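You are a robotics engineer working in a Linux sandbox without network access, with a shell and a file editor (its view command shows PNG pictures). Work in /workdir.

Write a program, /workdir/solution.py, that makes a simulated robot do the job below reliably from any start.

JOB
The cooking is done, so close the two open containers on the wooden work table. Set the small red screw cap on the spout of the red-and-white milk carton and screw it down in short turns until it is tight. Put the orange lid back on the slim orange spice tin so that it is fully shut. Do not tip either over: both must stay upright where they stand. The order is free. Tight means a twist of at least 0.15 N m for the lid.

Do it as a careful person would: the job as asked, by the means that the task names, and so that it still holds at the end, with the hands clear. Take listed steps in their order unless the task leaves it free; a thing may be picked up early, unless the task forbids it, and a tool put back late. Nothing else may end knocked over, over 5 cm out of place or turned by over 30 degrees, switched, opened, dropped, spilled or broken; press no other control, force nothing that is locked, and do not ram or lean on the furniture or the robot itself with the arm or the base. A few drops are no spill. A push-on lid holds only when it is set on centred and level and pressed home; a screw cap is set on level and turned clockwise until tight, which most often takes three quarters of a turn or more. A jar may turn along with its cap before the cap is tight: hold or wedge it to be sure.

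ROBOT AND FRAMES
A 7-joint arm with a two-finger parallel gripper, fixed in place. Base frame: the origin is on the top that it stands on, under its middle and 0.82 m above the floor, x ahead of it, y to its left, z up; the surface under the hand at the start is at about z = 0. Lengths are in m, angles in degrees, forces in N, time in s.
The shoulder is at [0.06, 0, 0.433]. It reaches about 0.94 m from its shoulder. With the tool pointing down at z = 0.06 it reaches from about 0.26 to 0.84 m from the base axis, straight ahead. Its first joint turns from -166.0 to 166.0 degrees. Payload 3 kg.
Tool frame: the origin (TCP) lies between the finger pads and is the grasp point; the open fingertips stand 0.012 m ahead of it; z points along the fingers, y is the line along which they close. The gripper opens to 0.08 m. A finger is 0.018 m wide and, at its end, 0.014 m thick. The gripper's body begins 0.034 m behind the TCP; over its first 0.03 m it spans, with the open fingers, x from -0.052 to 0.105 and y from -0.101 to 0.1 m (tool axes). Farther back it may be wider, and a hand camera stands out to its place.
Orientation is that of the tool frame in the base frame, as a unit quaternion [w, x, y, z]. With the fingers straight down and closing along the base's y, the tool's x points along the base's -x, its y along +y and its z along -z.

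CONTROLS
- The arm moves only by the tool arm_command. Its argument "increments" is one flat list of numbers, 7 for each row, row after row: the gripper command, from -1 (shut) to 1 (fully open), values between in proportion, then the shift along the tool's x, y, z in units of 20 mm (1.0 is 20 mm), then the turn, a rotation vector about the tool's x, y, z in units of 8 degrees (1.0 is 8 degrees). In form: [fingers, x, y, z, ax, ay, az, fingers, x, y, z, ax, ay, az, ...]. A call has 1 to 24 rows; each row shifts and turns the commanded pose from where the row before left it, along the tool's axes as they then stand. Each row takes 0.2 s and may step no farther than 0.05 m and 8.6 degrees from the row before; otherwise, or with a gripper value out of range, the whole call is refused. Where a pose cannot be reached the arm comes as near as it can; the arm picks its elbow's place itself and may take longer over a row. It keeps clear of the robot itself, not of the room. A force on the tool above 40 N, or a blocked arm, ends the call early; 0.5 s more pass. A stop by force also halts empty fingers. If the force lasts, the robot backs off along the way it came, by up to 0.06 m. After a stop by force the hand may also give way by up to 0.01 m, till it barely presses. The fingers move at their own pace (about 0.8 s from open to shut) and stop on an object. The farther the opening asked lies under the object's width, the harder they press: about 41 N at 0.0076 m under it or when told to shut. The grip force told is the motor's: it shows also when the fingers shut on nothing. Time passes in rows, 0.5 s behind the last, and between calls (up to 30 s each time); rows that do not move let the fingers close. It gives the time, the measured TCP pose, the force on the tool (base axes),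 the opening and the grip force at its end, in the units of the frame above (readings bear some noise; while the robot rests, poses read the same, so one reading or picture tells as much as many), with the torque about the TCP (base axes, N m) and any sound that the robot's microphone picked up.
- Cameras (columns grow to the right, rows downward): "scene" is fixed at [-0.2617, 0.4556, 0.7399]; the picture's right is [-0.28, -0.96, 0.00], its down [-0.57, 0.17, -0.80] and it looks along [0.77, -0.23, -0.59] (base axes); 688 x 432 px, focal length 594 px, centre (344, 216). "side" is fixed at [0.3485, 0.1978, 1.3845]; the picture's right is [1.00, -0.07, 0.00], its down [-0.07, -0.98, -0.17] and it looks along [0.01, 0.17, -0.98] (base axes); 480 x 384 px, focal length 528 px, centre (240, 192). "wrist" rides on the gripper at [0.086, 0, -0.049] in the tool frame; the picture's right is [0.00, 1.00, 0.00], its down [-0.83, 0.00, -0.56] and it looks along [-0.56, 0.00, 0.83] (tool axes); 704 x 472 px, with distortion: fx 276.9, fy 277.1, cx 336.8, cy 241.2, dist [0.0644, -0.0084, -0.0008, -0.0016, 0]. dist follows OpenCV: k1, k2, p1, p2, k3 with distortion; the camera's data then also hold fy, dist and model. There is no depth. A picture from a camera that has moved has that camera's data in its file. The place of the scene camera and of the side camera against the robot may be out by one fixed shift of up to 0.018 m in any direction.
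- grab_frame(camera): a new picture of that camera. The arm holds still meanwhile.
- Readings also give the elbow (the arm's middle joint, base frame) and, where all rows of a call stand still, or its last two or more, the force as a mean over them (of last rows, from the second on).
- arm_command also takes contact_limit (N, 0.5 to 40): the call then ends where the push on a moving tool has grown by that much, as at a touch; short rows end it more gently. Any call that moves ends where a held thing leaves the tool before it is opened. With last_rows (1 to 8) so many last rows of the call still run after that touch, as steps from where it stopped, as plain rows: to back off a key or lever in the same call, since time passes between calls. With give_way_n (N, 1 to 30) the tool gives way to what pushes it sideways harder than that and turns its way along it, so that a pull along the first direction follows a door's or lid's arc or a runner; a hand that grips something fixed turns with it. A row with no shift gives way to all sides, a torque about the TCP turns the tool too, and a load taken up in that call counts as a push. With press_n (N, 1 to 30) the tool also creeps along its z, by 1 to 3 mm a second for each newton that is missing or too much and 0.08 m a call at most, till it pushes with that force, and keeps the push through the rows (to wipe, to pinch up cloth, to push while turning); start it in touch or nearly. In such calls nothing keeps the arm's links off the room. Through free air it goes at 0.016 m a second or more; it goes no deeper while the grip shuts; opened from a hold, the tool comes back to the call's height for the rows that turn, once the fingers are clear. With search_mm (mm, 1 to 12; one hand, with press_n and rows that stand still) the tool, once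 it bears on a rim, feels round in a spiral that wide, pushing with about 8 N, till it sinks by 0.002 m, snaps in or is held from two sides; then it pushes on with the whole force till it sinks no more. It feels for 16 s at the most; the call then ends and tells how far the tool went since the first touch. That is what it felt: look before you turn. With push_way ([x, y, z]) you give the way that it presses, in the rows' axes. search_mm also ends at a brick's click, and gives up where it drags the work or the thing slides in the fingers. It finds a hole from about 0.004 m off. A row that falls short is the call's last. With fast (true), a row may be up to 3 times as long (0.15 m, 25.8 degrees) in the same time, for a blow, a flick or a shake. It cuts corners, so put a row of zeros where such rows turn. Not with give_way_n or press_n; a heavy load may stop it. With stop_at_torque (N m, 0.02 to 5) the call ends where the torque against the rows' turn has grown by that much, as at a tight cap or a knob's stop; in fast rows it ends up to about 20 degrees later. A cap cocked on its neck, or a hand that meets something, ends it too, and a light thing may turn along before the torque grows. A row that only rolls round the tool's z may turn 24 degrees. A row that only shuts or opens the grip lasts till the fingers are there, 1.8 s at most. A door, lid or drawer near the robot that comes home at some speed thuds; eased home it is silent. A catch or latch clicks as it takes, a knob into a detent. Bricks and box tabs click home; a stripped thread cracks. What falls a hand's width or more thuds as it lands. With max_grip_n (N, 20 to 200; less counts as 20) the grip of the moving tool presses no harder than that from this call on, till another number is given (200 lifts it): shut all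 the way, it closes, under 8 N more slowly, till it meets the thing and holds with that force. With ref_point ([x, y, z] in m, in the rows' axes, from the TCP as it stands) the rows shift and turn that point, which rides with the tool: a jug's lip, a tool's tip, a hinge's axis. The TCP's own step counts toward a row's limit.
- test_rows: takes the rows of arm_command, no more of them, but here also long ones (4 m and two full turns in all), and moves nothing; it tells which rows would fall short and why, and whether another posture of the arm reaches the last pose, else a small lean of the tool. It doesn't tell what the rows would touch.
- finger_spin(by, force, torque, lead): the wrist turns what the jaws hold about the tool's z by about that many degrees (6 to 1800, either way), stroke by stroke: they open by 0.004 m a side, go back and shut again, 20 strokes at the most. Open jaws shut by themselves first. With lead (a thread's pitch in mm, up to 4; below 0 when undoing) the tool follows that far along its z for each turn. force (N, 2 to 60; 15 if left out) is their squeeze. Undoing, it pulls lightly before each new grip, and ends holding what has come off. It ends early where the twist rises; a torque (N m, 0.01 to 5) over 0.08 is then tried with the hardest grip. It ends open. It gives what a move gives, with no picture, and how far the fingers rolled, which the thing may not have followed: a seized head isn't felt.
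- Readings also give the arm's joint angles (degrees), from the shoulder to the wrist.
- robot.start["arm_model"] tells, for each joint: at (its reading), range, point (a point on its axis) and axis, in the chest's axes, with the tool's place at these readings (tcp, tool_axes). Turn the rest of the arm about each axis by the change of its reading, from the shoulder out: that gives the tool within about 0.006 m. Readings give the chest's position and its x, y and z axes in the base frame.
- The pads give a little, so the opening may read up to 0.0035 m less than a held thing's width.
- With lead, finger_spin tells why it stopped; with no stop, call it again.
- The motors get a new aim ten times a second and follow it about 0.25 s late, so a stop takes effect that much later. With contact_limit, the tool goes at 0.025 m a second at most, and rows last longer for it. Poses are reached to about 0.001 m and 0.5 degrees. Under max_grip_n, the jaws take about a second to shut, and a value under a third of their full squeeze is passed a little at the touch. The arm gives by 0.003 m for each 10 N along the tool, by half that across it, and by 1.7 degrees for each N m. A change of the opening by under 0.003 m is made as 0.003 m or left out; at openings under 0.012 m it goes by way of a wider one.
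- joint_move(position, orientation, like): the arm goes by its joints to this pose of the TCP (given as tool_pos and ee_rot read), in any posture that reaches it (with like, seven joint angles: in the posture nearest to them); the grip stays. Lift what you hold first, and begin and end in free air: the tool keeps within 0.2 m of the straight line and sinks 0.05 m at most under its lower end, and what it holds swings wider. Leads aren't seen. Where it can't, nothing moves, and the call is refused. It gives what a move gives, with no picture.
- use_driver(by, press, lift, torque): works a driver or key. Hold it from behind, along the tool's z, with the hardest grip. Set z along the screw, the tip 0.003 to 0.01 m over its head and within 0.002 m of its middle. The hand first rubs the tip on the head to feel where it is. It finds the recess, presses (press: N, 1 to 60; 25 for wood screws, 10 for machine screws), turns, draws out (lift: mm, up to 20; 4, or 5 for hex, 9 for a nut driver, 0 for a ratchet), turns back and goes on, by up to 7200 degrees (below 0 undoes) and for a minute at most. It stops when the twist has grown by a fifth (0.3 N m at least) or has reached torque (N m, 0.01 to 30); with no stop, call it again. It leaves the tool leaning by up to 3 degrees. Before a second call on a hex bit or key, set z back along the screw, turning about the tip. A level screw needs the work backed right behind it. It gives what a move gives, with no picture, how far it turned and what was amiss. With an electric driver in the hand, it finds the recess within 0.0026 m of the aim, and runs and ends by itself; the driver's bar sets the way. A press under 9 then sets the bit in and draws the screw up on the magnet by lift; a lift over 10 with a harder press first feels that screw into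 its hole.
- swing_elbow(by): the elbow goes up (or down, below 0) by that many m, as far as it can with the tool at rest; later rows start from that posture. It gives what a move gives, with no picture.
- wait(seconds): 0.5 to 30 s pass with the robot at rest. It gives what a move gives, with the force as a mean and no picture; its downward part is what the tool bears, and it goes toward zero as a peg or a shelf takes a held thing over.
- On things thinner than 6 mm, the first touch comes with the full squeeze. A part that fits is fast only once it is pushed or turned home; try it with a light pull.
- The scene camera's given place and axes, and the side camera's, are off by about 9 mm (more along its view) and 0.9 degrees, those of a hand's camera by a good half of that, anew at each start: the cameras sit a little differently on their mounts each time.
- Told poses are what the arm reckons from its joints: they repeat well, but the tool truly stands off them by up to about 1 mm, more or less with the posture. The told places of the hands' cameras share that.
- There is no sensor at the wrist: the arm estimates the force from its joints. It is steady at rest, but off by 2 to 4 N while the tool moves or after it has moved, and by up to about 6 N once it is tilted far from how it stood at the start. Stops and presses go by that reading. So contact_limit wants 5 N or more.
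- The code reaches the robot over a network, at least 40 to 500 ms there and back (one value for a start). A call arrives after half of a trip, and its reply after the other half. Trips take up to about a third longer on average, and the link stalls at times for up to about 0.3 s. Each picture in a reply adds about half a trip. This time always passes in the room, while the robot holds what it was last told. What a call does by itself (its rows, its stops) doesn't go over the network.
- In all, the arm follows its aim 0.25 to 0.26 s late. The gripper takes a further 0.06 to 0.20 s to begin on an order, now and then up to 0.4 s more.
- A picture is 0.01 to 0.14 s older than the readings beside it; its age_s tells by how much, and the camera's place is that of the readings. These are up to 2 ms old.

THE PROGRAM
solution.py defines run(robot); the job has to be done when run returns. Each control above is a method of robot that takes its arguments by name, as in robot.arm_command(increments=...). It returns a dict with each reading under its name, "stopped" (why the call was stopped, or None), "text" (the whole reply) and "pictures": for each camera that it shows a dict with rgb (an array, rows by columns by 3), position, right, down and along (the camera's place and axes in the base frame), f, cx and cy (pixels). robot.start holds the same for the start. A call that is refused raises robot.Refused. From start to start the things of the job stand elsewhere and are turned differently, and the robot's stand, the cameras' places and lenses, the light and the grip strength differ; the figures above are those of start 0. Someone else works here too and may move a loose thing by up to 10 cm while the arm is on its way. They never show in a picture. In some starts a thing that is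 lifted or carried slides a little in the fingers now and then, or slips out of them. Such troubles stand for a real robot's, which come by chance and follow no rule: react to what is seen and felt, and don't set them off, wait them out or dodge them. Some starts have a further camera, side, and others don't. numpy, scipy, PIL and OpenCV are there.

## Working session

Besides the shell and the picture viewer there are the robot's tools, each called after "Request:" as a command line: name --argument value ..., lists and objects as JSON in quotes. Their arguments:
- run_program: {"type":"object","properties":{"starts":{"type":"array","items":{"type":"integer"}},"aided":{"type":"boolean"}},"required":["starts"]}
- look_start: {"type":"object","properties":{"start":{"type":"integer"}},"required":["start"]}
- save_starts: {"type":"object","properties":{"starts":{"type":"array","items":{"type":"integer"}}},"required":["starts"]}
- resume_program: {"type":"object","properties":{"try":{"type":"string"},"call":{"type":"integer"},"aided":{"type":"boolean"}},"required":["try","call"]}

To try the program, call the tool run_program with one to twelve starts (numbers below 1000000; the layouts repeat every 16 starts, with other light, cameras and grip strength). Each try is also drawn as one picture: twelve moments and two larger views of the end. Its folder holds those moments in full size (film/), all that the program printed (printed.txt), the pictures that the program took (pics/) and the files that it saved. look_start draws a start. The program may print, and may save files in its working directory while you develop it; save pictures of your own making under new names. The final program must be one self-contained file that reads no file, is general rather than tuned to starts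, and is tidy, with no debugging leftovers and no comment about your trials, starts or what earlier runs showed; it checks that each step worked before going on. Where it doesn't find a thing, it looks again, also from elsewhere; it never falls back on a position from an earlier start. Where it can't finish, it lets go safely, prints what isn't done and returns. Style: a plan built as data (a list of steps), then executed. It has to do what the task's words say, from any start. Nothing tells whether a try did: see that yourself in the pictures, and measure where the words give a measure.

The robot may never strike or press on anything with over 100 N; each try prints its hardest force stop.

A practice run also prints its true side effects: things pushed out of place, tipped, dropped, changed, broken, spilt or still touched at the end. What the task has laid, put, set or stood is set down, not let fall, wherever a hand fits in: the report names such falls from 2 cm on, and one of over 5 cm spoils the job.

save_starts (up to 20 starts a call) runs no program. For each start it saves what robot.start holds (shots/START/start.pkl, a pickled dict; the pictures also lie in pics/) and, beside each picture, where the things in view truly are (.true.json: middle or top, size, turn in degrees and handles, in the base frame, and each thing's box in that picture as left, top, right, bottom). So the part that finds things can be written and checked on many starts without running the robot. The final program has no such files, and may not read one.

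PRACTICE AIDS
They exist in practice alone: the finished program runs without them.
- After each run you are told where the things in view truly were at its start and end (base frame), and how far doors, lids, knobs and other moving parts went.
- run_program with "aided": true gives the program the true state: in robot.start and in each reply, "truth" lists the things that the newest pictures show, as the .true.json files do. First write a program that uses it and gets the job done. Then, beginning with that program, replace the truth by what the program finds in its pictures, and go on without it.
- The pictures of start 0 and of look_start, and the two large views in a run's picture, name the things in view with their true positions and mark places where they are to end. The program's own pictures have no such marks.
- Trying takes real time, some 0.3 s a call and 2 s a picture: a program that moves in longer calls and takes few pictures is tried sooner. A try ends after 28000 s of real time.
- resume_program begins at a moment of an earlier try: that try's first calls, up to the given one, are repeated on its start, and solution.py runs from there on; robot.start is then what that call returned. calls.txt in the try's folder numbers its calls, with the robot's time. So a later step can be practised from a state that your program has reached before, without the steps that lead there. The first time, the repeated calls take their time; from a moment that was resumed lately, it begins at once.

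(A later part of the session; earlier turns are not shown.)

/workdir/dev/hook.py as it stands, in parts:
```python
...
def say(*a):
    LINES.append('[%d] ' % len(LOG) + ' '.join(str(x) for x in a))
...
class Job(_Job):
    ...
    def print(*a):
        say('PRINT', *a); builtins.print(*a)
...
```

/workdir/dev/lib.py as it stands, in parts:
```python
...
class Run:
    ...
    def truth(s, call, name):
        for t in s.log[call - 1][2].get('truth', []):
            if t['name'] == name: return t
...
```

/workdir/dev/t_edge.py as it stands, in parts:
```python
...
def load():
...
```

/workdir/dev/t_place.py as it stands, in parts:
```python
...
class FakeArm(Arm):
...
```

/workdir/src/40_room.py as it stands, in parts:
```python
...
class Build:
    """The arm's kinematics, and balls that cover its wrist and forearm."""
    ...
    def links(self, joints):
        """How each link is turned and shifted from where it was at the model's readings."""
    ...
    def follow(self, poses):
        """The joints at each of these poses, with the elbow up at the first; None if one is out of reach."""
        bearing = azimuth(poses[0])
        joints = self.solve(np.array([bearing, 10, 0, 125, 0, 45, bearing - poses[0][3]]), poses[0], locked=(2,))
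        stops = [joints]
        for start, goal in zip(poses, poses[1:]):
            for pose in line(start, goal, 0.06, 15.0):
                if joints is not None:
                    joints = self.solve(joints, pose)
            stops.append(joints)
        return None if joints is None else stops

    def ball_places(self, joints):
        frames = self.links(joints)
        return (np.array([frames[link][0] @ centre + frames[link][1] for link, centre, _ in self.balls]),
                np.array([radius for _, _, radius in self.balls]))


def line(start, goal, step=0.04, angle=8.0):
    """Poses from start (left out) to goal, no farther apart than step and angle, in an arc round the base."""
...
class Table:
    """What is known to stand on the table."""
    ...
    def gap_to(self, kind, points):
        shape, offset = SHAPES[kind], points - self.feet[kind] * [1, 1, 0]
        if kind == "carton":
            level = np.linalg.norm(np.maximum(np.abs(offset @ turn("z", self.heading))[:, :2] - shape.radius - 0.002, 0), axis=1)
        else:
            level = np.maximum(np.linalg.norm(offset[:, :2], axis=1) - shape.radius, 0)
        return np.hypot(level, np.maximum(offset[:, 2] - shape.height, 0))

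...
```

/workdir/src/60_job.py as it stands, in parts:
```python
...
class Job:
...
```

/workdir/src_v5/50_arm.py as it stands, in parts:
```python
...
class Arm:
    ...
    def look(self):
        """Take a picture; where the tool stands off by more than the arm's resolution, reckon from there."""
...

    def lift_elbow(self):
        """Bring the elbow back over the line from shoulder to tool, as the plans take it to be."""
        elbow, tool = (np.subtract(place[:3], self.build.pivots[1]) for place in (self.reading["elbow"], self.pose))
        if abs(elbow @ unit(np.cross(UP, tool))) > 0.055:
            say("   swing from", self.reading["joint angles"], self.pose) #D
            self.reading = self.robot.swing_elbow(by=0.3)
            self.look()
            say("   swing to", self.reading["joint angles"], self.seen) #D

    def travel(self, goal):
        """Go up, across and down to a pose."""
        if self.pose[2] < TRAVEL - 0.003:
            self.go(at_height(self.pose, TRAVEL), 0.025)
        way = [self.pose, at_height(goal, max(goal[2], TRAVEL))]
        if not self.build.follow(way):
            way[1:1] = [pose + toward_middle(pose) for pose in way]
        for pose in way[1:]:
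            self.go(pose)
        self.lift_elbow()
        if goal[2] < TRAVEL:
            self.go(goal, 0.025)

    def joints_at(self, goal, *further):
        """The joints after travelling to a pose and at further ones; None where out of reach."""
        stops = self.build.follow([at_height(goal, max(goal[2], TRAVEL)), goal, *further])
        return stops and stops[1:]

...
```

Request:
run_program --starts '[48,49,51,54,55,57,59,61,62,63,56,58]' --aided true

```text
start 48: the program ran to its end; ended at 304 s after 306 calls; force stops 0; side effects: none; picture: runs/030_start48/film.png
truly, at the start (base frame, m): milk carton middle [0.311, 0.219, 0.099], turned -156.0 degrees; cinnamon tin middle [0.445, 0.582, 0.054], turned -165.0 degrees
truly, at the end (base frame, m): milk carton middle [0.311, 0.217, 0.099], turned -155.0 degrees; cinnamon tin middle [0.445, 0.582, 0.054], turned -164.0 degrees; cinnamon tin lid middle [0.445, 0.582, 0.103], turned 120.0 degrees; chocolate box middle [0.689, 0.385, 0.05], turned -127.0 degrees; lid middle [0.311, 0.217, 0.196], turned -156.0 degrees; noodle box middle [0.781, 0.463, 0.06], turned -141.0 degrees
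truly, parts that move: left table drawer slides from 0 (shut) to 328 (open) mm: 0 at the start, 0 to 0 on the way, 0 at the end
Could not pick up the cap: the arm did not get there: stopped in row 4: the held thing left the tool; the commanded pose is now the measured one
Both containers are closed.

start 49: the program ran to its end; ended at 326 s after 291 calls; force stops 0; side effects: none; picture: runs/030_start49/film.png
truly, at the start (base frame, m): milk carton middle [0.229, 0.286, 0.099], turned 59.0 degrees; cinnamon tin middle [0.535, 0.547, 0.054], turned -53.0 degrees; lid middle [0.375, 0.262, 0.006], turned 135.0 degrees; cinnamon tin lid middle [0.453, 0.481, 0.007], turned 135.0 degrees; glazed bowl middle [0.47, 0.166, 0.025], turned -42.0 degrees; unshelled almond middle [0.366, 0.082, 0.015], turned -131.0 degrees; green-banded coffee cup middle [0.574, 0.239, 0.029], turned 165.0 degrees; unshelled almond middle [0.389, 0.06, 0.015], turned -137.0 degrees; unshelled almond middle [0.331, 0.048, 0.015], turned -131.0 degrees
truly, at the end (base frame, m): milk carton middle [0.231, 0.286, 0.099], turned 58.0 degrees; cinnamon tin middle [0.535, 0.548, 0.054], turned -54.0 degrees; cinnamon tin lid middle [0.535, 0.548, 0.103], turned 134.0 degrees; chocolate box middle [0.689, 0.385, 0.05], turned -127.0 degrees; noodle box middle [0.781, 0.463, 0.06], turned -141.0 degrees; lid middle [0.231, 0.286, 0.196], turned -130.0 degrees; green-banded coffee cup middle [0.574, 0.239, 0.029], turned 165.0 degrees
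truly, parts that move: left table drawer slides from 0 (shut) to 328 (open) mm: 0 at the start, 0 to 0 on the way, 0 at the end
Could not bring the cap into the open: the arm did not get there: stopped in row 2: the arm was blocked (forearm on something outside); the commanded pose is now the measured one
Both containers are closed.

start 51: the program ran to its end; ended at 286 s after 303 calls; force stops 0; side effects: none; picture: runs/030_start51/film.png
truly, at the start (base frame, m): milk carton middle [0.583, 0.389, 0.099], turned 117.0 degrees; cinnamon tin middle [0.498, 0.348, 0.054], turned -32.0 degrees; glazed bowl middle [0.435, 0.131, 0.025], turned -42.0 degrees; green-banded coffee cup middle [0.538, 0.204, 0.029], turned 165.0 degrees; coffee mill wheel middle [0.598, -0.117, 0.183], turned to 0.0 degrees (shut 0.0, open 360.0); lid middle [0.339, 0.226, 0.006], turned 135.0 degrees; unshelled almond middle [0.354, 0.025, 0.015], turned -137.0 degrees; unshelled almond middle [0.33, 0.047, 0.015], turned -131.0 degrees; unshelled almond middle [0.382, -0.002, 0.015], turned -135.0 degrees; unshelled almond middle [0.322, -0.012, 0.015], turned -145.0 degrees; unshelled almond middle [0.296, 0.012, 0.015], turned -131.0 degrees; unshelled almond middle [0.345, -0.036, 0.015], turned -131.0 degrees; almond basket middle [0.322, -0.011, 0.015], turned -135.0 degrees; chocolate box middle [0.654, 0.35, 0.05], turned -127.0 degrees; unshelled almond middle [0.264, -0.018, 0.015], turned -126.0 degrees; unshelled almond middle [0.29, -0.045, 0.015], turned -143.0 degrees
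truly, at the end (base frame, m): milk carton middle [0.581, 0.389, 0.099], turned 116.0 degrees; cinnamon tin middle [0.497, 0.347, 0.054], turned -32.0 degrees; lid middle [0.581, 0.389, 0.196], turned -160.0 degrees; cinnamon tin lid middle [0.497, 0.347, 0.103], turned 138.0 degrees; chocolate box middle [0.654, 0.35, 0.05], turned -127.0 degrees; green-banded coffee cup middle [0.538, 0.204, 0.029], turned 165.0 degrees; noodle box middle [0.746, 0.428, 0.06], turned -141.0 degrees; glazed bowl middle [0.435, 0.131, 0.025], turned -42.0 degrees; brass weight middle [0.753, 0.209, 0.014], turned -135.0 degrees; brass weight middle [0.778, 0.233, 0.018], turned -135.0 degrees; brass weight middle [0.81, 0.265, 0.022], turned -135.0 degrees; left table drawer middle [0.429, 0.327, -0.13], slid to 0.0 (shut 0.0, open 0.328); unshelled almond middle [0.33, 0.047, 0.015], turned -131.0 degrees; brass weight middle [0.849, 0.304, 0.03], turned -135.0 degrees
truly, parts that move: coffee mill wheel turns from 0 (shut) to 360 (open) degrees: 0 at the start, 0 to 0 on the way, 0 at the end; left table drawer slides from 0 (shut) to 328 (open) mm: 0 at the start, 0 to 0 on the way, 0 at the end
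Both containers are closed.

start 54: the program ran to its end; ended at 578 s after 512 calls; force stops 0; side effects: none; picture: runs/030_start54/film.png
truly, at the start (base frame, m): milk carton middle [0.316, -0.052, 0.099], turned -6.0 degrees; cinnamon tin middle [0.787, 0.086, 0.054], turned 102.0 degrees; cinnamon tin lid middle [0.61, 0.02, 0.007], turned 90.0 degrees
truly, at the end (base frame, m): milk carton middle [0.314, -0.05, 0.099], turned -6.0 degrees; cinnamon tin middle [0.788, 0.085, 0.054], turned 106.0 degrees; cinnamon tin lid middle [0.788, 0.085, 0.103], turned 21.0 degrees; noodle box middle [0.83, -0.225, 0.06], turned 174.0 degrees; chocolate box middle [0.71, -0.215, 0.05], turned -172.0 degrees
truly, parts that move: coffee mill wheel turns from 0 (shut) to 360 (open) degrees: 0 at the start, 0 to 0 on the way, 0 at the end
Could not press the lid home: the lid does not snap on
Both containers are closed.

start 55: the program ran to its end; ended at 272 s after 285 calls; force stops 0; side effects: none; picture: runs/030_start55/film.png
truly, at the start (base frame, m): milk carton middle [0.311, 0.223, 0.099], turned 122.0 degrees; cinnamon tin middle [0.635, 0.47, 0.054], turned -17.0 degrees; lid middle [0.41, 0.297, 0.006], turned 135.0 degrees
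truly, at the end (base frame, m): milk carton middle [0.312, 0.223, 0.099], turned 122.0 degrees; cinnamon tin middle [0.634, 0.47, 0.054], turned -17.0 degrees; cinnamon tin lid middle [0.634, 0.47, 0.103], turned 121.0 degrees; chocolate box middle [0.725, 0.421, 0.05], turned -127.0 degrees; noodle box middle [0.817, 0.499, 0.06], turned -141.0 degrees; green-banded coffee cup middle [0.609, 0.275, 0.029], turned 165.0 degrees; brass weight middle [0.849, 0.304, 0.018], turned -135.0 degrees; brass weight middle [0.824, 0.279, 0.014], turned -135.0 degrees; brass weight middle [0.88, 0.336, 0.022], turned -135.0 degrees; glazed bowl middle [0.506, 0.202, 0.025], turned -42.0 degrees; brass weight middle [0.919, 0.375, 0.03], turned -135.0 degrees; lid middle [0.312, 0.223, 0.196], turned -26.0 degrees; brass weight middle [0.965, 0.421, 0.038], turned -135.0 degrees
truly, parts that move: left table drawer slides from 0 (shut) to 328 (open) mm: 0 at the start, 0 to 0 on the way, 0 at the end
Both containers are closed.

start 57: the program ran to its end; ended at 276 s after 264 calls; force stops 0; side effects: none; picture: runs/030_start57/film.png
truly, at the start (base frame, m): milk carton middle [0.421, 0.284, 0.099], turned 86.0 degrees; cinnamon tin middle [0.53, 0.348, 0.054], turned 157.0 degrees; cinnamon tin lid middle [0.417, 0.445, 0.007], turned 135.0 degrees; lid middle [0.339, 0.226, 0.006], turned 135.0 degrees
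truly, at the end (base frame, m): milk carton middle [0.42, 0.283, 0.099], turned 86.0 degrees; cinnamon tin middle [0.529, 0.347, 0.054], turned 155.0 degrees; lid middle [0.42, 0.283, 0.196], turned -81.0 degrees; cinnamon tin lid middle [0.529, 0.347, 0.103], turned 90.0 degrees; chocolate box middle [0.654, 0.35, 0.05], turned -127.0 degrees; green-banded coffee cup middle [0.538, 0.204, 0.029], turned 165.0 degrees; noodle box middle [0.746, 0.428, 0.06], turned -141.0 degrees; glazed bowl middle [0.435, 0.131, 0.025], turned -42.0 degrees; brass weight middle [0.753, 0.209, 0.014], turned -135.0 degrees; brass weight middle [0.778, 0.233, 0.018], turned -135.0 degrees; brass weight middle [0.81, 0.265, 0.022], turned -135.0 degrees; brass weight middle [0.849, 0.304, 0.03], turned -135.0 degrees
Both containers are closed.

start 59: the program ran to its end; ended at 381 s after 375 calls; force stops 0; side effects: none; picture: runs/030_start59/film.png
truly, at the start (base frame, m): milk carton middle [0.385, 0.484, 0.099], turned -102.0 degrees; cinnamon tin middle [0.467, 0.427, 0.054], turned 126.0 degrees
truly, at the end (base frame, m): milk carton middle [0.374, 0.488, 0.099], turned -106.0 degrees; cinnamon tin middle [0.466, 0.427, 0.054], turned 126.0 degrees; lid middle [0.374, 0.488, 0.196], turned -138.0 degrees; cinnamon tin lid middle [0.466, 0.427, 0.103], turned 13.0 degrees; green-banded coffee cup middle [0.609, 0.275, 0.029], turned 165.0 degrees; glazed bowl middle [0.506, 0.202, 0.025], turned -42.0 degrees; chocolate box middle [0.725, 0.421, 0.05], turned -127.0 degrees; unshelled almond middle [0.401, 0.117, 0.015], turned -131.0 degrees; noodle box middle [0.817, 0.499, 0.06], turned -141.0 degrees; left table drawer middle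 [0.499, 0.398, -0.13], slid to 0.0 (shut 0.0, open 0.328); unshelled almond middle [0.425, 0.095, 0.015], turned -137.0 degrees
truly, parts that move: left table drawer slides from 0 (shut) to 328 (open) mm: 0 at the start, 0 to 0 on the way, 0 at the end; coffee mill wheel turns from 0 (shut) to 360 (open) degrees: 0 at the start, 0 to 0 on the way, 0 at the end; almond cracker lever turns from 0 (shut) to 80 (open) degrees: -0 at the start, -0 to -0 on the way, -0 at the end
Could not check the cap: the cap stands too high
Could not screw the cap tight: the cap does not sit on the carton
Could not see that the cap lies right side up: the cap is nowhere to be seen
Could not see that the cap lies right side up: the cap is nowhere to be seen
Could not see that the cap lies right side up: the cap is nowhere to be seen
Could not see that the cap lies right side up: the cap is nowhere to be seen
Not done: see that the cap lies right side up; bring the cap into the open; pick up the cap; set the cap on the spout; screw the cap tight; check the cap

start 61: the program ran to its end; ended at 268 s after 264 calls; force stops 0; side effects: none; picture: runs/030_start61/film.png
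truly, at the start (base frame, m): milk carton middle [0.314, 0.373, 0.099], turned -85.0 degrees; cinnamon tin middle [0.458, 0.432, 0.054], turned 161.0 degrees; lid middle [0.41, 0.297, 0.006], turned 135.0 degrees
truly, at the end (base frame, m): milk carton middle [0.314, 0.38, 0.099], turned -86.0 degrees; cinnamon tin middle [0.457, 0.431, 0.054], turned 165.0 degrees; lid middle [0.314, 0.38, 0.196], turned -10.0 degrees; cinnamon tin lid middle [0.457, 0.431, 0.103], turned -92.0 degrees; green-banded coffee cup middle [0.609, 0.275, 0.029], turned 165.0 degrees; glazed bowl middle [0.506, 0.202, 0.025], turned -42.0 degrees; chocolate box middle [0.725, 0.421, 0.05], turned -127.0 degrees; unshelled almond middle [0.401, 0.117, 0.015], turned -131.0 degrees; left table drawer middle [0.499, 0.398, -0.13], slid to 0.0 (shut 0.0, open 0.328); noodle box middle [0.817, 0.499, 0.06], turned -141.0 degrees; unshelled almond middle [0.425, 0.095, 0.015], turned -137.0 degrees
truly, parts that move: left table drawer slides from 0 (shut) to 328 (open) mm: 0 at the start, 0 to 0 on the way, 0 at the end
Both containers are closed.

start 62: the program ran to its end; ended at 348 s after 289 calls; force stops 0; side effects: none; picture: runs/030_start62/film.png
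truly, at the start (base frame, m): milk carton middle [0.561, 0.489, 0.099], turned 49.0 degrees; cinnamon tin middle [0.531, 0.595, 0.054], turned 88.0 degrees
truly, at the end (base frame, m): milk carton middle [0.559, 0.49, 0.099], turned 49.0 degrees; cinnamon tin middle [0.529, 0.594, 0.054], turned 89.0 degrees; lid middle [0.559, 0.49, 0.196], turned -125.0 degrees; cinnamon tin lid middle [0.529, 0.594, 0.103], turned 122.0 degrees; chocolate box middle [0.689, 0.385, 0.05], turned -127.0 degrees; noodle box middle [0.781, 0.463, 0.06], turned -141.0 degrees
truly, parts that move: left table drawer slides from 0 (shut) to 328 (open) mm: 0 at the start, 0 to 0 on the way, 0 at the end
Both containers are closed.

start 63: the program ran to its end; ended at 409 s after 307 calls; force stops 0; side effects: none; picture: runs/030_start63/film.png
truly, at the start (base frame, m): milk carton middle [0.317, 0.233, 0.099], turned -46.0 degrees; cinnamon tin middle [0.587, 0.511, 0.054], turned -31.0 degrees
truly, at the end (base frame, m): milk carton middle [0.318, 0.23, 0.099], turned -45.0 degrees; cinnamon tin middle [0.586, 0.51, 0.054], turned -30.0 degrees; cinnamon tin lid middle [0.586, 0.51, 0.103], turned 135.0 degrees; chocolate box middle [0.689, 0.385, 0.05], turned -127.0 degrees; noodle box middle [0.781, 0.463, 0.06], turned -141.0 degrees; green-banded coffee cup middle [0.574, 0.239, 0.029], turned 165.0 degrees; lid middle [0.318, 0.23, 0.196], turned -137.0 degrees; brass weight middle [0.845, 0.301, 0.022], turned -135.0 degrees; brass weight middle [0.813, 0.269, 0.018], turned -135.0 degrees; brass weight middle [0.884, 0.339, 0.03], turned -135.0 degrees; brass weight middle [0.788, 0.244, 0.014], turned -135.0 degrees
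Could not pick up the cap: there is no room for the hand at the cap
Could not pick up the cap: there is no room for the hand at the cap
Both containers are closed.

start 56: the program ran to its end; ended at 376 s after 286 calls; force stops 0; side effects: none; picture: runs/030_start56/film.png
truly, at the start (base frame, m): milk carton middle [0.211, 0.299, 0.099], turned -161.0 degrees; cinnamon tin middle [0.535, 0.544, 0.054], turned 160.0 degrees; coffee mill wheel middle [0.633, -0.082, 0.183], turned to 0.0 degrees (shut 0.0, open 360.0); glazed bowl middle [0.47, 0.166, 0.025], turned -42.0 degrees; unshelled almond middle [0.418, 0.034, 0.015], turned -135.0 degrees; unshelled almond middle [0.389, 0.06, 0.015], turned -137.0 degrees; unshelled almond middle [0.366, 0.082, 0.015], turned -131.0 degrees; unshelled almond middle [0.38, -0.001, 0.015], turned -131.0 degrees; unshelled almond middle [0.358, 0.024, 0.015], turned -145.0 degrees; almond basket middle [0.357, 0.025, 0.015], turned -135.0 degrees; unshelled almond middle [0.331, 0.048, 0.015], turned -131.0 degrees; unshelled almond middle [0.348, -0.036, 0.015], turned -143.0 degrees; unshelled almond middle [0.325, -0.009, 0.015], turned -143.0 degrees; green-banded coffee cup middle [0.574, 0.239, 0.029], turned 165.0 degrees; unshelled almond middle [0.299, 0.017, 0.015], turned -126.0 degrees; lid middle [0.375, 0.262, 0.006], turned 135.0 degrees
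truly, at the end (base frame, m): milk carton middle [0.211, 0.298, 0.099], turned -161.0 degrees; cinnamon tin middle [0.535, 0.543, 0.054], turned 160.0 degrees; cinnamon tin lid middle [0.535, 0.543, 0.103], turned 133.0 degrees; chocolate box middle [0.689, 0.385, 0.05], turned -127.0 degrees; noodle box middle [0.781, 0.463, 0.06], turned -141.0 degrees; green-banded coffee cup middle [0.574, 0.239, 0.029], turned 165.0 degrees; lid middle [0.211, 0.298, 0.196], turned 163.0 degrees
truly, parts that move: coffee mill wheel turns from 0 (shut) to 360 (open) degrees: 0 at the start, 0 to 0 on the way, 0 at the end; left table drawer slides from 0 (shut) to 328 (open) mm: 0 at the start, 0 to 0 on the way, 0 at the end
Both containers are closed.

start 58: the program ran to its end; ended at 342 s after 254 calls; force stops 0; side effects: none; picture: runs/030_start58/film.png
truly, at the start (base frame, m): milk carton middle [0.334, 0.202, 0.099], turned 4.0 degrees; cinnamon tin middle [0.615, 0.515, 0.054], turned -111.0 degrees; coffee mill wheel middle [0.669, -0.047, 0.183], turned to 0.0 degrees (shut 0.0, open 360.0); almond cracker lever middle [0.563, -0.309, 0.231], turned to -0.0 degrees (shut 0.0, open 80.0); unshelled almond middle [0.453, 0.069, 0.015], turned -135.0 degrees; unshelled almond middle [0.416, 0.034, 0.015], turned -131.0 degrees; unshelled almond middle [0.384, -0.001, 0.015], turned -143.0 degrees; unshelled almond middle [0.393, 0.059, 0.015], turned -145.0 degrees; unshelled almond middle [0.425, 0.095, 0.015], turned -137.0 degrees; unshelled almond middle [0.36, 0.026, 0.015], turned -143.0 degrees; almond basket middle [0.392, 0.06, 0.015], turned -135.0 degrees; unshelled almond middle [0.401, 0.117, 0.015], turned -131.0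 degrees; unshelled almond middle [0.367, 0.083, 0.015], turned -131.0 degrees; unshelled almond middle [0.335, 0.052, 0.015], turned -126.0 degrees; glazed bowl middle [0.506, 0.202, 0.025], turned -42.0 degrees
truly, at the end (base frame, m): milk carton middle [0.334, 0.204, 0.099], turned 4.0 degrees; cinnamon tin middle [0.614, 0.514, 0.054], turned -111.0 degrees; cinnamon tin lid middle [0.614, 0.514, 0.103], turned 140.0 degrees; chocolate box middle [0.725, 0.421, 0.05], turned -127.0 degrees; noodle box middle [0.817, 0.499, 0.06], turned -141.0 degrees; green-banded coffee cup middle [0.609, 0.275, 0.029], turned 165.0 degrees; brass weight middle [0.849, 0.304, 0.018], turned -135.0 degrees; brass weight middle [0.88, 0.336, 0.022], turned -135.0 degrees; brass weight middle [0.824, 0.279, 0.014], turned -135.0 degrees; lid middle [0.334, 0.204, 0.196], turned -136.0 degrees; glazed bowl middle [0.506, 0.202, 0.025], turned -42.0 degrees; brass weight middle [0.919, 0.375, 0.03], turned -135.0 degrees
truly, parts that move: coffee mill wheel turns from 0 (shut) to 360 (open) degrees: 0 at the start, 0 to 0 on the way, 0 at the end; almond cracker lever turns from 0 (shut) to 80 (open) degrees: -0 at the start, -0 to -0 on the way, -0 at the end; left table drawer slides from 0 (shut) to 328 (open) mm: 0 at the start, 0 to 0 on the way, 0 at the end
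Both containers are closed.
```

```bash
cd /workdir && echo "--- 49"; grep -v recognise runs/030_start49/dbg.txt | awk -F'[][]' '$2>=17 && $2<=62' | cut -c1-260 | head -50; python - <<'EOF'
import pickle,numpy as np
d=pickle.load(open('/workdir/runs/030_start49/log.pkl','rb'))
for i,(n,k,r) in enumerate(d['log'][:50],1):
    if i>24 and n!='grab_frame': print(i,n,len(k.get('increments',[]))//7,r.get('tool_pos'),r.get('joint angles'),r.get('elbow'),r.get('wrist_force'),(r.get('stopped') or '')[:60])
EOF
```

```text
--- 49
[19] STEP see that the cap lies right side up 18.6
[25]    hollowness [np.float32(-0.03), np.float32(-0.05), np.float32(-0.07)]
[25] STEP bring the cap into the open 24.6
[25]    lean 0.0 0.0 room 0.02 yaw 81
[25]    lean 8.0 0.023 room 0.0111 yaw 10
[25]    lean -8.0 0.0 room 0.0098 yaw 170
[25]    lean -8.0 -0.023 room 0.02 yaw 180
[25]    lean 14.0 0.0 room 0.0131 yaw 175
[25]    lean -14.0 0.0 room 0.0131 yaw -5
[25]    lean 20.0 0.0 room 0.0114 yaw 175
[25]    lean -20.0 0.0 room 0.0166 yaw -15
[25]    lean 25.0 0.0 room 0.0075 yaw 170
[25]    lean -25.0 0.0 room 0.0101 yaw -15
[25]    lean 30.0 0.0 room 0.0028 yaw 175
[25]    lean 8.0 0.023 room 0.0111 yaw 10
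[25]    lean -8.0 0.0 room 0.0098 yaw 170
[25]    lean -8.0 -0.023 room 0.02 yaw 180
[25]    lean 14.0 0.0 room 0.0131 yaw 175
[25]    lean -14.0 0.0 room 0.0131 yaw -5
[25]    lean 20.0 0.0 room 0.0114 yaw 175
[25]    lean -20.0 0.0 room 0.0166 yaw -15
[25]    lean 25.0 0.0 room 0.0075 yaw 170
[25]    lean -25.0 0.0 room 0.0101 yaw -15
[25]    lean 30.0 0.0 room 0.0028 yaw 175
[25]   move to (array([0.4611, 0.3458, 0.    ]), np.float64(66.8655978907779), np.False_)
[25]   grasp [-0.0008 -0.0226  0.0147 -8.    ] 179.740197187678
[29]    close cap [0.3752 0.2613 0.    ] 0.71 err [ 0.2 -0.7] tool [  0.3744   0.2381   0.1347 179.7443  -8.0992]
[31]    close cap [0.375  0.2612 0.    ] 0.83 err [-0.  -0.8] tool [  0.3738   0.2382   0.0749 179.777   -8.0915]
[32]    stopped: stopped in row 2: the arm was blocked (forearm on something outside); the commanded pose is now the measured one [0.3735, 0.2389, 0.0418] [  0.3736   0.2386   0.0366 179.7402  -8.    ] [-1.3, 2.2, 1.2]
[33] PRINT Could not bring the cap into the open: the arm did not get there: stopped in row 2: the arm was blocked (forearm on something outside); the commanded pose is now the measured one
[35] STEP see that the cap lies right side up 63.9
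[41]    (weak carton 0.2 err [12.2 -8.7] )
[41]    hollowness [np.float32(-0.03), np.float32(-0.03), np.float32(-0.08)]
[41] STEP bring the cap into the open 68.3
[41]    lean 0.0 0.0 room 0.02 yaw 81
[41]    lean 8.0 0.023 room 0.0118 yaw 10
[41]    lean -8.0 0.0 room 0.0076 yaw 170
[41]    lean -8.0 -0.023 room 0.02 yaw 170
[41]    lean 14.0 0.0 room 0.0117 yaw 175
[41]    lean -14.0 0.0 room 0.011 yaw -5
[41]    lean 20.0 0.0 room 0.0114 yaw 175
[41]    lean -20.0 0.0 room 0.018 yaw -15
[41]    lean 25.0 0.0 room 0.0082 yaw 170
[41]    lean -25.0 0.0 room 0.0129 yaw -15
[41]    lean 8.0 0.023 room 0.0118 yaw 10
[41]    lean -8.0 0.0 room 0.0076 yaw 170
[41]    lean -8.0 -0.023 room 0.02 yaw 170
[41]    lean 14.0 0.0 room 0.0117 yaw 175
[41]    lean -14.0 0.0 room 0.011 yaw -5
[41]    lean 20.0 0.0 room 0.0114 yaw 175
26 arm_command 7 [0.3745, 0.2383, 0.2702] [62.4, -11.7, -27.4, 160.2, -23.7, 25.4, -123.6] [0.097, -0.011, 0.7569] [-0.7, 1.3, 0.4] 
28 arm_command 7 [0.3742, 0.238, 0.1346] [55.2, 18.8, -17.1, 158.0, -9.1, -2.2, -131.2] [0.1802, 0.1311, 0.707] [-2.1, -0.1, 1.7] 
30 arm_command 4 [0.3737, 0.2384, 0.0748] [52.0, 32.0, -13.4, 153.4, -9.5, -10.9, -129.2] [0.22, 0.174, 0.6592] [-0.4, -0.1, 0.4] 
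32 arm_command 2 [0.3735, 0.2389, 0.0418] [51.4, 39.1, -12.4, 150.2, -9.6, -14.9, -128.2] [0.237, 0.1941, 0.6268] [-1.3, 2.2, 1.2] stopped in row 2: the arm was blocked (forearm on something 
35 arm_command 13 [0.374, 0.2386, 0.2998] [61.1, -17.1, -25.4, 159.3, -23.3, 31.7, -124.0] [0.08, -0.0359, 0.7571] [0.0, -0.2, -0.8] 
36 arm_command 7 [0.348, 0.2661, 0.2995] [55.7, -13.1, -10.7, 154.5, -18.5, 41.8, -65.4] [0.0771, -0.003, 0.7589] [-0.8, 1.6, 0.1] 
38 arm_command 2 [0.3808, 0.2892, 0.2998] [55.6, -6.6, -11.3, 147.5, -16.6, 42.0, -68.0] [0.0981, 0.0271, 0.756] [-2.7, 1.4, 0.3] 
40 arm_command 2 [0.4035, 0.2562, 0.2992] [52.8, -7.5, -13.9, 148.7, -18.0, 40.7, -72.3] [0.099, 0.0179, 0.7569] [-1.1, 1.9, -0.4] 
42 arm_command 18 [0.38, 0.2599, 0.27] [45.2, -0.3, -11.1, 144.0, 19.2, 51.4, 35.6] [0.1268, 0.0451, 0.7501] [0.4, 2.0, 0.4] 
44 arm_command 7 [0.3809, 0.2595, 0.1355] [47.8, 21.2, -10.7, 141.5, 35.0, 35.7, 20.9] [0.1989, 0.1301, 0.698] [-2.6, 0.5, 2.2] 
46 arm_command 4 [0.3772, 0.2608, 0.0756] [44.7, 31.3, -5.9, 138.0, 41.5, 29.7, 15.0] [0.2331, 0.1588, 0.66] [0.0, 0.4, 0.5] 
48 arm_command 2 [0.3775, 0.2612, 0.0369] [43.6, 38.2, -4.1, 134.4, 45.5, 26.8, 11.1] [0.252, 0.1751, 0.6309] [0.2, 0.2, 0.4] 
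50 arm_command 6 [0.3772, 0.2607, 0.015] [42.3, 41.9, -2.6, 132.3, 46.9, 25.0, 9.5] [0.2641, 0.1808, 0.613] [-1.6, 0.3, 1.3] 
```

```bash
cd /workdir && cat > dev/t_49.py <<'EOF'
import sys,time; sys.path.insert(0,'/workdir/dev')
from t_place import *
st=pickle.load(open('/workdir/shots/1/start.pkl','rb')); b=Build(st)
T=Table(feet={'carton':np.array([0.229,0.286,0])},heading=59.)
r=Run('030_start49')
for c in (31,33,34,41): print(c,r.truth(c,'milk carton'))
j=np.array([51.4,39.1,-12.4,150.2,-9.6,-14.9,-128.2])
arm=FakeArm(st); jp=arm.joints_at(np.array([0.3735,0.2389,0.0418,179.74,-8]))[0]; print(jp)
for q in (j,jp):
    P,R=b.ball_places(q); print(np.c_[P,R,T.gap_to('carton',P)-R].round(3))
EOF
python dev/t_49.py; ls runs/030_start49/film
```

```text
31 {'name': 'milk carton', 'centre': [0.229, 0.286, 0.099], 'size': [0.069, 0.069, 0.198], 'yaw': 59.0, 'tilt': 0, 'foot_top_z': [0.0, 0.198]}
33 {'name': 'milk carton', 'centre': [0.229, 0.286, 0.099], 'size': [0.069, 0.069, 0.198], 'yaw': 59.0, 'tilt': 0, 'foot_top_z': [0.0, 0.198]}
34 {'name': 'milk carton', 'centre': [0.229, 0.286, 0.099], 'size': [0.069, 0.069, 0.198], 'yaw': 59.0, 'tilt': 0, 'foot_top_z': [0.0, 0.198]}
41 {'name': 'milk carton', 'centre': [0.229, 0.286, 0.099], 'size': [0.069, 0.069, 0.198], 'yaw': 59.0, 'tilt': 0, 'foot_top_z': [0.0, 0.198]}
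[ 60.2783  42.7201 -28.2405 144.6146 -53.7889 -16.9596 -86.6125]
[[ 0.29   0.17   0.239  0.056  0.036]
 [ 0.259  0.195  0.235  0.056  0.002]
 [ 0.228  0.219  0.231  0.054 -0.015]
 [ 0.226  0.235  0.289  0.045  0.046]
 [ 0.239  0.237  0.349  0.045  0.106]
 [ 0.264  0.231  0.411  0.055  0.159]
 [ 0.296  0.218  0.474  0.065  0.217]
 [ 0.339  0.238  0.287  0.052  0.069]
 [ 0.345  0.239  0.247  0.052  0.048]
 [ 0.35   0.239  0.207  0.052  0.04 ]
 [ 0.317  0.204  0.243  0.056  0.037]]
[[0.349 0.152 0.248 0.056 0.09 ]
 [0.31  0.149 0.243 0.056 0.063]
 [0.27  0.147 0.237 0.054 0.047]
 [0.256 0.164 0.293 0.045 0.075]
 [0.262 0.183 0.352 0.045 0.119]
 [0.283 0.202 0.413 0.055 0.166]
 [0.314 0.221 0.475 0.065 0.22 ]
 [0.339 0.239 0.287 0.052 0.069]
 [0.345 0.239 0.248 0.052 0.048]
 [0.35  0.239 0.208 0.052 0.04 ]
 [0.347 0.195 0.248 0.056 0.066]]
00_0s.png
01_19s.png
02_55s.png
03_94s.png
04_113s.png
05_136s.png
06_153s.png
07_178s.png
08_210s.png
09_248s.png
10_279s.png
11_326s.png
```

```bash
cd /workdir && cat > dev/t_ik.py <<'EOF'
import sys,time; sys.path.insert(0,'/workdir/dev')
from lib import *
def moves(pattern):
    out=[]
    for d in sorted(glob.glob(pattern)):
        n=int(d.split('start')[1]); b=Build(pickle.load(open('/workdir/shots/%d/start.pkl'%(n%16),'rb')))
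        log=pickle.load(open(d+'/log.pkl','rb'))['log']; prev=None
        for name,k,r in log:
            if name=='grab_frame': continue
            if name=='arm_command' and prev is not None and not r['stopped']:
                rows=np.array(k['increments']).reshape(-1,7)
                if np.abs(rows[:,1:]).sum()>2.0: out.append((b,np.array(prev['joint angles']),rows,np.array(r['joint angles']),d))
            prev=r
    return out
def fk(b,j):
    f=b.links(j); return f, f[-1][0]@b.tcp+f[-1][1], f[-1][0]@b.tool
def jac(b,f,tcp):
    spins=np.array([a@x for (a,_),x in zip(f,b.axes)]); arms=tcp-np.array([a@p+s for (a,s),p in zip(f,b.pivots)])
    return np.c_[np.cross(spins,arms),spins].T
def sim(b,j,rows,W=np.ones(7),pull=0.0,rest=None,sub=1):
    f,p,R=fk(b,j); j=j.copy()
    for row in rows:
      for s in range(sub):
        p=p+R@row[1:4]*0.02/sub; R=R@Rotation.from_rotvec(row[4:]*8/sub,degrees=True).as_matrix()
        for it in range(3):
            f,tcp,Rt=fk(b,j); e=np.r_[p-tcp,Rotation.from_matrix(R@Rt.T).as_rotvec()]; J=jac(b,f,tcp)
            Ji=(W[:,None]*J.T)@np.linalg.inv(J@(W[:,None]*J.T)+1e-4*np.eye(6))
            j=j+np.degrees(Ji@e)
            if pull and it==0: j=j+(np.eye(7)-Ji@J)@(pull*(rest-j))
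    return j
if __name__=='__main__':
    M=moves('/workdir/runs/030*'); print(len(M)); print(M[0][0].range, M[0][0].rest)
    res=[]
    for b,j0,rows,j1,d in M:
        j=sim(b,j0,rows); e=np.linalg.norm(b.ball_places(j)[0]-b.ball_places(j1)[0],axis=1)[:5].max()
        res.append((e,j0,j1,j,len(rows)))
    e=np.array([r[0] for r in res]); print(np.percentile(e,[50,75,90,95,99,100]))
    for r in sorted(res,key=lambda r:-r[0])[:14]: print(round(r[0],3),r[4],r[1],r[2],r[3].round(0))
EOF
python dev/t_ik.py
```

```text
761
[[-162.  162.]
 [ -97.   97.]
 [-162.  162.]
 [   8.  172.]
 [-162.  162.]
 [ -31.  177.]
 [-207.  117.]] [ 24.14  -7.46   3.31 137.63   0.56  49.82  27.04]
[0.0014 0.002  0.0025 0.003  0.0044 0.0095]
0.009 10 [ 41.1   0.3  17.2 151.5  61.    8.8 -79. ] [  57.8   43.5   -1.9  123.9  136.5   14.7 -156.6] [  56.   44.   -0.  123.  138.   14. -160.]
0.009 7 [ 47.5 -10.7  -7.9 159.2 -18.7  30.4 -89.1] [ 52.4  17.3 -15.7 155.6 -31.8   6.  -75.6] [ 49.  17. -13. 155. -37.   6. -72.]
0.007 7 [  41.9   -3.4   -2.8  151.7  -14.9   27.4 -113.9] [  47.6   21.4  -10.6  148.3  -25.7    6.2 -102.4] [  45.   21.   -9.  148.  -29.    6. -100.]
0.007 7 [ 54.3  12.8  -3.3 133.  -31.1  20.8  62.5] [ 64.1  32.9 -15.4 128.3 -40.9   4.9  75.8] [ 62.  33. -14. 128. -44.   6.  79.]
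0.006 7 [  62.4  -11.7  -27.4  160.2  -23.7   25.4 -123.6] [  55.2   18.8  -17.1  158.    -9.1   -2.2 -131.2] [  56.   19.  -17.  158.   -5.   -2. -134.]
0.006 7 [ 30.1  -7.    6.6 154.5   1.7  32.6  63.5] [ 34.2  18.3   1.5 152.9  -2.1   8.9  65.9] [ 31.  18.   3. 153.  -6.   9.  69.]
0.006 7 [  63.7    5.7  -28.4  136.5   21.7   60.  -154.5] [  64.5   27.3  -26.2  133.8   40.    48.5 -169.8] [  60.   26.  -22.  134.   38.   47. -169.]
0.005 7 [ 45.2  -0.3 -11.1 144.   19.2  51.4  35.6] [ 47.8  21.2 -10.7 141.5  35.   35.7  20.9] [ 44.  21.  -7. 142.  33.  35.  22.]
0.004 7 [ 35.2  -6.7   4.4 154.2   0.9  32.5 -30.6] [ 37.8  18.7   1.1 152.1  -2.5   9.3 -28.3] [ 36.  19.   2. 152.  -5.   9. -27.]
0.004 4 [ 35.4  -8.4   1.6 167.1   2.4  21.1 -16.9] [ 37.6 -23.7  -1.4 165.3   0.2  38.2 -15.5] [ 35. -24.   1. 165.   2.  38. -17.]
0.004 7 [ 51.9   0.7 -11.6 145.1   0.3  34.1 -50.5] [ 50.9  22.9  -8.2 143.2  13.2  14.5 -60.3] [ 49.  23.  -7. 143.  11.  14. -58.]
0.004 4 [ 77.1  -4.4 -37.6 165.9  -8.   18.2  30.3] [ 83.6  -4.4 -44.5 165.5 -10.3  18.5  13.2] [ 79.  -4. -40. 165.  -8.  18.  11.]
0.004 10 [ 81.6 -30.3 -45.3 162.8 -31.   43.9 -37.4] [ 74.4  50.4 -39.8  71.9  22.8  72.7 -64.7] [ 76.  51. -42.  72.  25.  73. -65.]
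0.004 9 [ 69.2 -10.  -31.6 167.6 -14.1  21.5  12.4] [ 77.3 -11.1 -40.9 167.2 -19.3  22.4 -55.7] [ 80. -12. -44. 167. -21.  23. -55.]
```

```bash
cd /workdir && python - <<'EOF'
def sub(p, pairs):
    s=open(p).read()
    for a,b in pairs:
        assert s.count(a)==1,(p,s.count(a),a)
        s=s.replace(a,b)
    open(p,'w').write(s)
s=open('src/50_arm.py').read()
old=s[s.index("    def lift_elbow"):s.index("    def travel")]
sub('src/50_arm.py',[(old,'''    def take_posture(self):
        """With the tool at rest, bring the arm into the posture that the plans take it to have."""
        stops, joints = self.build.follow([self.pose]), np.array(self.reading["joint angles"])
        if stops and np.abs(self.build.ball_places(stops[0])[0] - self.build.ball_places(joints)[0]).max() > 0.008:
            x, y, z, w = Rotation.from_matrix(self.axes).as_quat().tolist()
            say("   posture from", joints, "to", stops[0].round(1), self.pose, self.reading["t"]) #D
            self.reading = self.robot.joint_move(position=self.pose[:3].tolist(), orientation=[w, x, y, z],
                                                 like=stops[0].tolist())
            self.look()
            say("   posture now", self.reading["joint angles"], self.seen, self.reading["t"], self.reading["stopped"]) #D

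'''),("self.lift_elbow()","self.take_posture()")])
sub('src/40_room.py',[("line(start, goal, 0.06, 15.0)","line(start, goal, 0.03, 12.0)")])
EOF
cat > dev/x_post.py <<'EOF'

def _run(robot):
    job = Job(robot); arm = job.arm
    for pose in ([0.3745, 0.2383, 0.27, 179.74, -8], [0.4544, 0.5405, 0.27, 175.357, 33], [0.38, 0.26, 0.27, -50, 0], [0.32, -0.05, 0.27, 140, 14], [0.787, 0.086, 0.27, 30, 0], [0.188, 0.256, 0.27, 150, 0], [0.3619, 0.1704, 0.42, 25, -10]):
        say('GO', pose)
        arm.travel(np.array(pose, float))
        say(arm.reading['text'][:300])
EOF
./build.sh dev dev/x_post.py
```

```text
1486 solution.py
```

Request:
run_program --starts '[1]' --aided true

```text
start 1: the program ran to its end; ended at 49 s after 25 calls; force stops 0; side effects: none; picture: runs/031_start1/film.png
truly, at the start (base frame, m): milk carton middle [0.229, 0.286, 0.099], turned 59.0 degrees; cinnamon tin middle [0.535, 0.547, 0.054], turned -53.0 degrees; cinnamon tin lid middle [0.453, 0.481, 0.007], turned 135.0 degrees
truly, at the end (base frame, m): milk carton middle [0.229, 0.286, 0.099], turned 59.0 degrees; cinnamon tin middle [0.535, 0.547, 0.054], turned -53.0 degrees; glazed bowl middle [0.47, 0.166, 0.025], turned -42.0 degrees; unshelled almond middle [0.366, 0.082, 0.015], turned -131.0 degrees; unshelled almond middle [0.389, 0.06, 0.015], turned -137.0 degrees; lid middle [0.375, 0.262, 0.006], turned 135.0 degrees; unshelled almond middle [0.331, 0.048, 0.015], turned -131.0 degrees; unshelled almond middle [0.358, 0.024, 0.015], turned -145.0 degrees; unshelled almond middle [0.418, 0.034, 0.015], turned -135.0 degrees; almond basket middle [0.357, 0.025, 0.015], turned -135.0 degrees; unshelled almond middle [0.299, 0.017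, 0.015], turned -126.0 degrees; coffee mill wheel middle [0.633, -0.082, 0.183], turned to 0.0 degrees (shut 0.0, open 360.0); unshelled almond middle [0.38, -0.001, 0.015], turned -131.0 degrees; unshelled almond middle [0.325, -0.009, 0.015], turned -143.0 degrees
truly, parts that move: left table drawer slides from 0 (shut) to 328 (open) mm: 0 at the start, 0 to 0 on the way, 0 at the end; coffee mill wheel turns from 0 (shut) to 360 (open) degrees: 0 at the start, 0 to 0 on the way, 0 at the end; almond cracker lever turns from 0 (shut) to 80 (open) degrees: -0 at the start, -0 to -0 on the way, -0 at the end; right balance pan slides from -12 (shut) to 12 (open) mm: -0 at the start, -0 to -0 on the way, -0 at the end; balance pointer turns from -5 (shut) to 5 (open) degrees: -0 at the start, -0 to -0 on the way, -0 at the end
```

```bash
cd /workdir && cut -c1-330 runs/031*/dbg.txt
```

```text
[1] GO [0.3745, 0.2383, 0.27, 179.74, -8]
[2]    posture from [  58.3  -11.2  -22.9  160.2  -21.4   25.3 -125.3] to [  37.3  -10.5    0.   160.7  -12.1   23.9 -131.7] [  0.3745   0.2383   0.27   179.74    -8.    ] 5.9
[4]    posture now [37.1, -10.5, 0.3, 160.6, -11.7, 24.1, -132.0] [  0.3744   0.2386   0.2699 179.7996  -7.8637] 7.3 None
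[4] t: 7.3
tool_pos: [0.3745, 0.2386, 0.2698]
ee_rot: [0.001, 0.998, -0.002, 0.069]
wrist_force: [0.5, 1.1, -1.4]
torque: [-0.12, 0.02, -0.04]
gripper_width: 0.0801
gripper_force: 0.0
joint angles: [37.1, -10.5, 0.3, 160.6, -11.7, 24.1, -132.0]
elbow: [0.078, 0.0139, 0.7589]
chest position: [-0.0, -0.00
[4] GO [0.4544, 0.5405, 0.27, 175.357, 33]
[5]    posture from [  41.2   45.1    7.9   75.5   20.2   81.9 -134.4] to [  46.7   44.5    0.    75.9   25.4   82.6 -137.1] [  0.4544   0.5405   0.27   175.357   33.    ] 10.0
[7]    posture now [46.1, 44.6, 0.7, 75.5, 25.0, 82.7, -136.8] [  0.4549   0.5404   0.2701 175.2379  33.1838] 10.9 None
[7] t: 10.9
tool_pos: [0.4549, 0.5399, 0.27]
ee_rot: [-0.011, 0.958, -0.04, -0.285]
wrist_force: [-1.7, -0.9, 2.2]
torque: [-0.04, -0.51, -0.19]
gripper_width: 0.0801
gripper_force: 0.0
joint angles: [46.1, 44.6, 0.7, 75.5, 25.0, 82.7, -136.8]
elbow: [0.2541, 0.2029, 0.6]
chest position: [-0.0, -0.0002,
[7] GO [0.38, 0.26, 0.27, -50, 0]
[9]    posture from [ 78.5  -8.1 -41.  153.5  -9.7  33.   96. ] to [ 39.1  -6.1   0.  153.6   0.   32.5  89.1] [  0.38   0.26   0.27 -50.     0.  ] 18.1
[11]    posture now [40.2, -6.1, -1.2, 153.4, 0.1, 32.9, 88.9] [  0.38     0.2599   0.27   -49.9458  -0.1386] 20.0 None
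[11] t: 20.0
tool_pos: [0.3801, 0.2601, 0.2699]
ee_rot: [-0.002, 0.422, 0.907, -0.001]
wrist_force: [0.1, 1.1, 1.0]
torque: [-0.05, -0.01, 0.03]
gripper_width: 0.0801
gripper_force: 0.0
joint angles: [40.2, -6.1, -1.2, 153.4, 0.1, 32.9, 88.9]
elbow: [0.0983, 0.0301, 0.7561]
chest position: [-0.0, -0.0002
[11] GO [0.32, -0.05, 0.27, 140, 14]
[14]    posture from [  24.4  -35.9  -47.2  170.1  -24.9   52.3 -135.8] to [ -13.9  -26.8    0.   170.8    8.1   48.9 -159.9] [  0.32  -0.05   0.27 140.    14.  ] 27.8
[16]    posture now [-13.6, -26.9, -0.2, 170.8, 7.8, 48.9, -159.6] [  0.3202  -0.05     0.2701 139.9818  13.7896] 29.9 None
[16] t: 29.9
tool_pos: [0.3202, -0.0501, 0.2699]
ee_rot: [-0.04, 0.933, -0.339, -0.113]
wrist_force: [0.3, -0.8, -0.9]
torque: [-0.09, -0.19, -0.1]
gripper_width: 0.0801
gripper_force: 0.0
joint angles: [-13.6, -26.9, -0.2, 170.8, 7.8, 48.9, -159.6]
elbow: [-0.007, 0.016, 0.7521]
chest position: [-0.0, -
[16] GO [0.787, 0.086, 0.27, 30, 0]
[17] t: 33.5
tool_pos: [0.7872, 0.0865, 0.2697]
ee_rot: [-0.003, -0.256, 0.967, 0.001]
wrist_force: [0.9, 1.0, 0.1]
torque: [-0.09, 0.1, 0.08]
gripper_width: 0.0801
gripper_force: 0.1
joint angles: [8.2, 42.9, -1.9, 78.7, 1.6, 58.8, -23.8]
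elbow: [0.3332, 0.0371, 0.6081]
joints allow a turn about the too
[17] GO [0.188, 0.256, 0.27, 150, 0]
[20] t: 40.1
tool_pos: [0.1873, 0.256, 0.2698]
ee_rot: [-0.002, 0.966, -0.259, 0.0]
wrist_force: [1.0, 2.0, 0.0]
torque: [-0.39, -0.03, -0.24]
gripper_width: 0.0801
gripper_force: 0.2
joint angles: [31.2, -36.6, 43.7, 173.7, 38.7, 41.2, -112.3]
elbow: [-0.09, -0.0241, 0.7221]
joints allow a turn about th
[20] GO [0.3619, 0.1704, 0.42, 25, -10]
[23]    posture from [-13.9 -37.9  38.6 146.8  22.   75.9 -16.1] to [ 29.1 -29.    0.  147.5   0.8  71.5   3.8] [  0.3619   0.1704   0.42    25.     -10.    ] 46.7
[25]    posture now [29.4, -29.1, -0.3, 147.5, 0.5, 71.5, 3.9] [ 0.3619  0.1702  0.4199 24.971  -9.972 ] 48.7 None
[25] t: 48.7
tool_pos: [0.3619, 0.1703, 0.42]
ee_rot: [-0.084, -0.216, 0.973, -0.02]
wrist_force: [0.8, 2.2, 0.4]
torque: [-0.2, 0.12, -0.02]
gripper_width: 0.0801
gripper_force: 0.1
joint angles: [29.4, -29.1, -0.3, 147.5, 0.5, 71.5, 3.9]
elbow: [-0.0109, -0.0401, 0.7489]
chest position: [-0.0, -0.0002,
[25] cpu 0.5934112399999999
```

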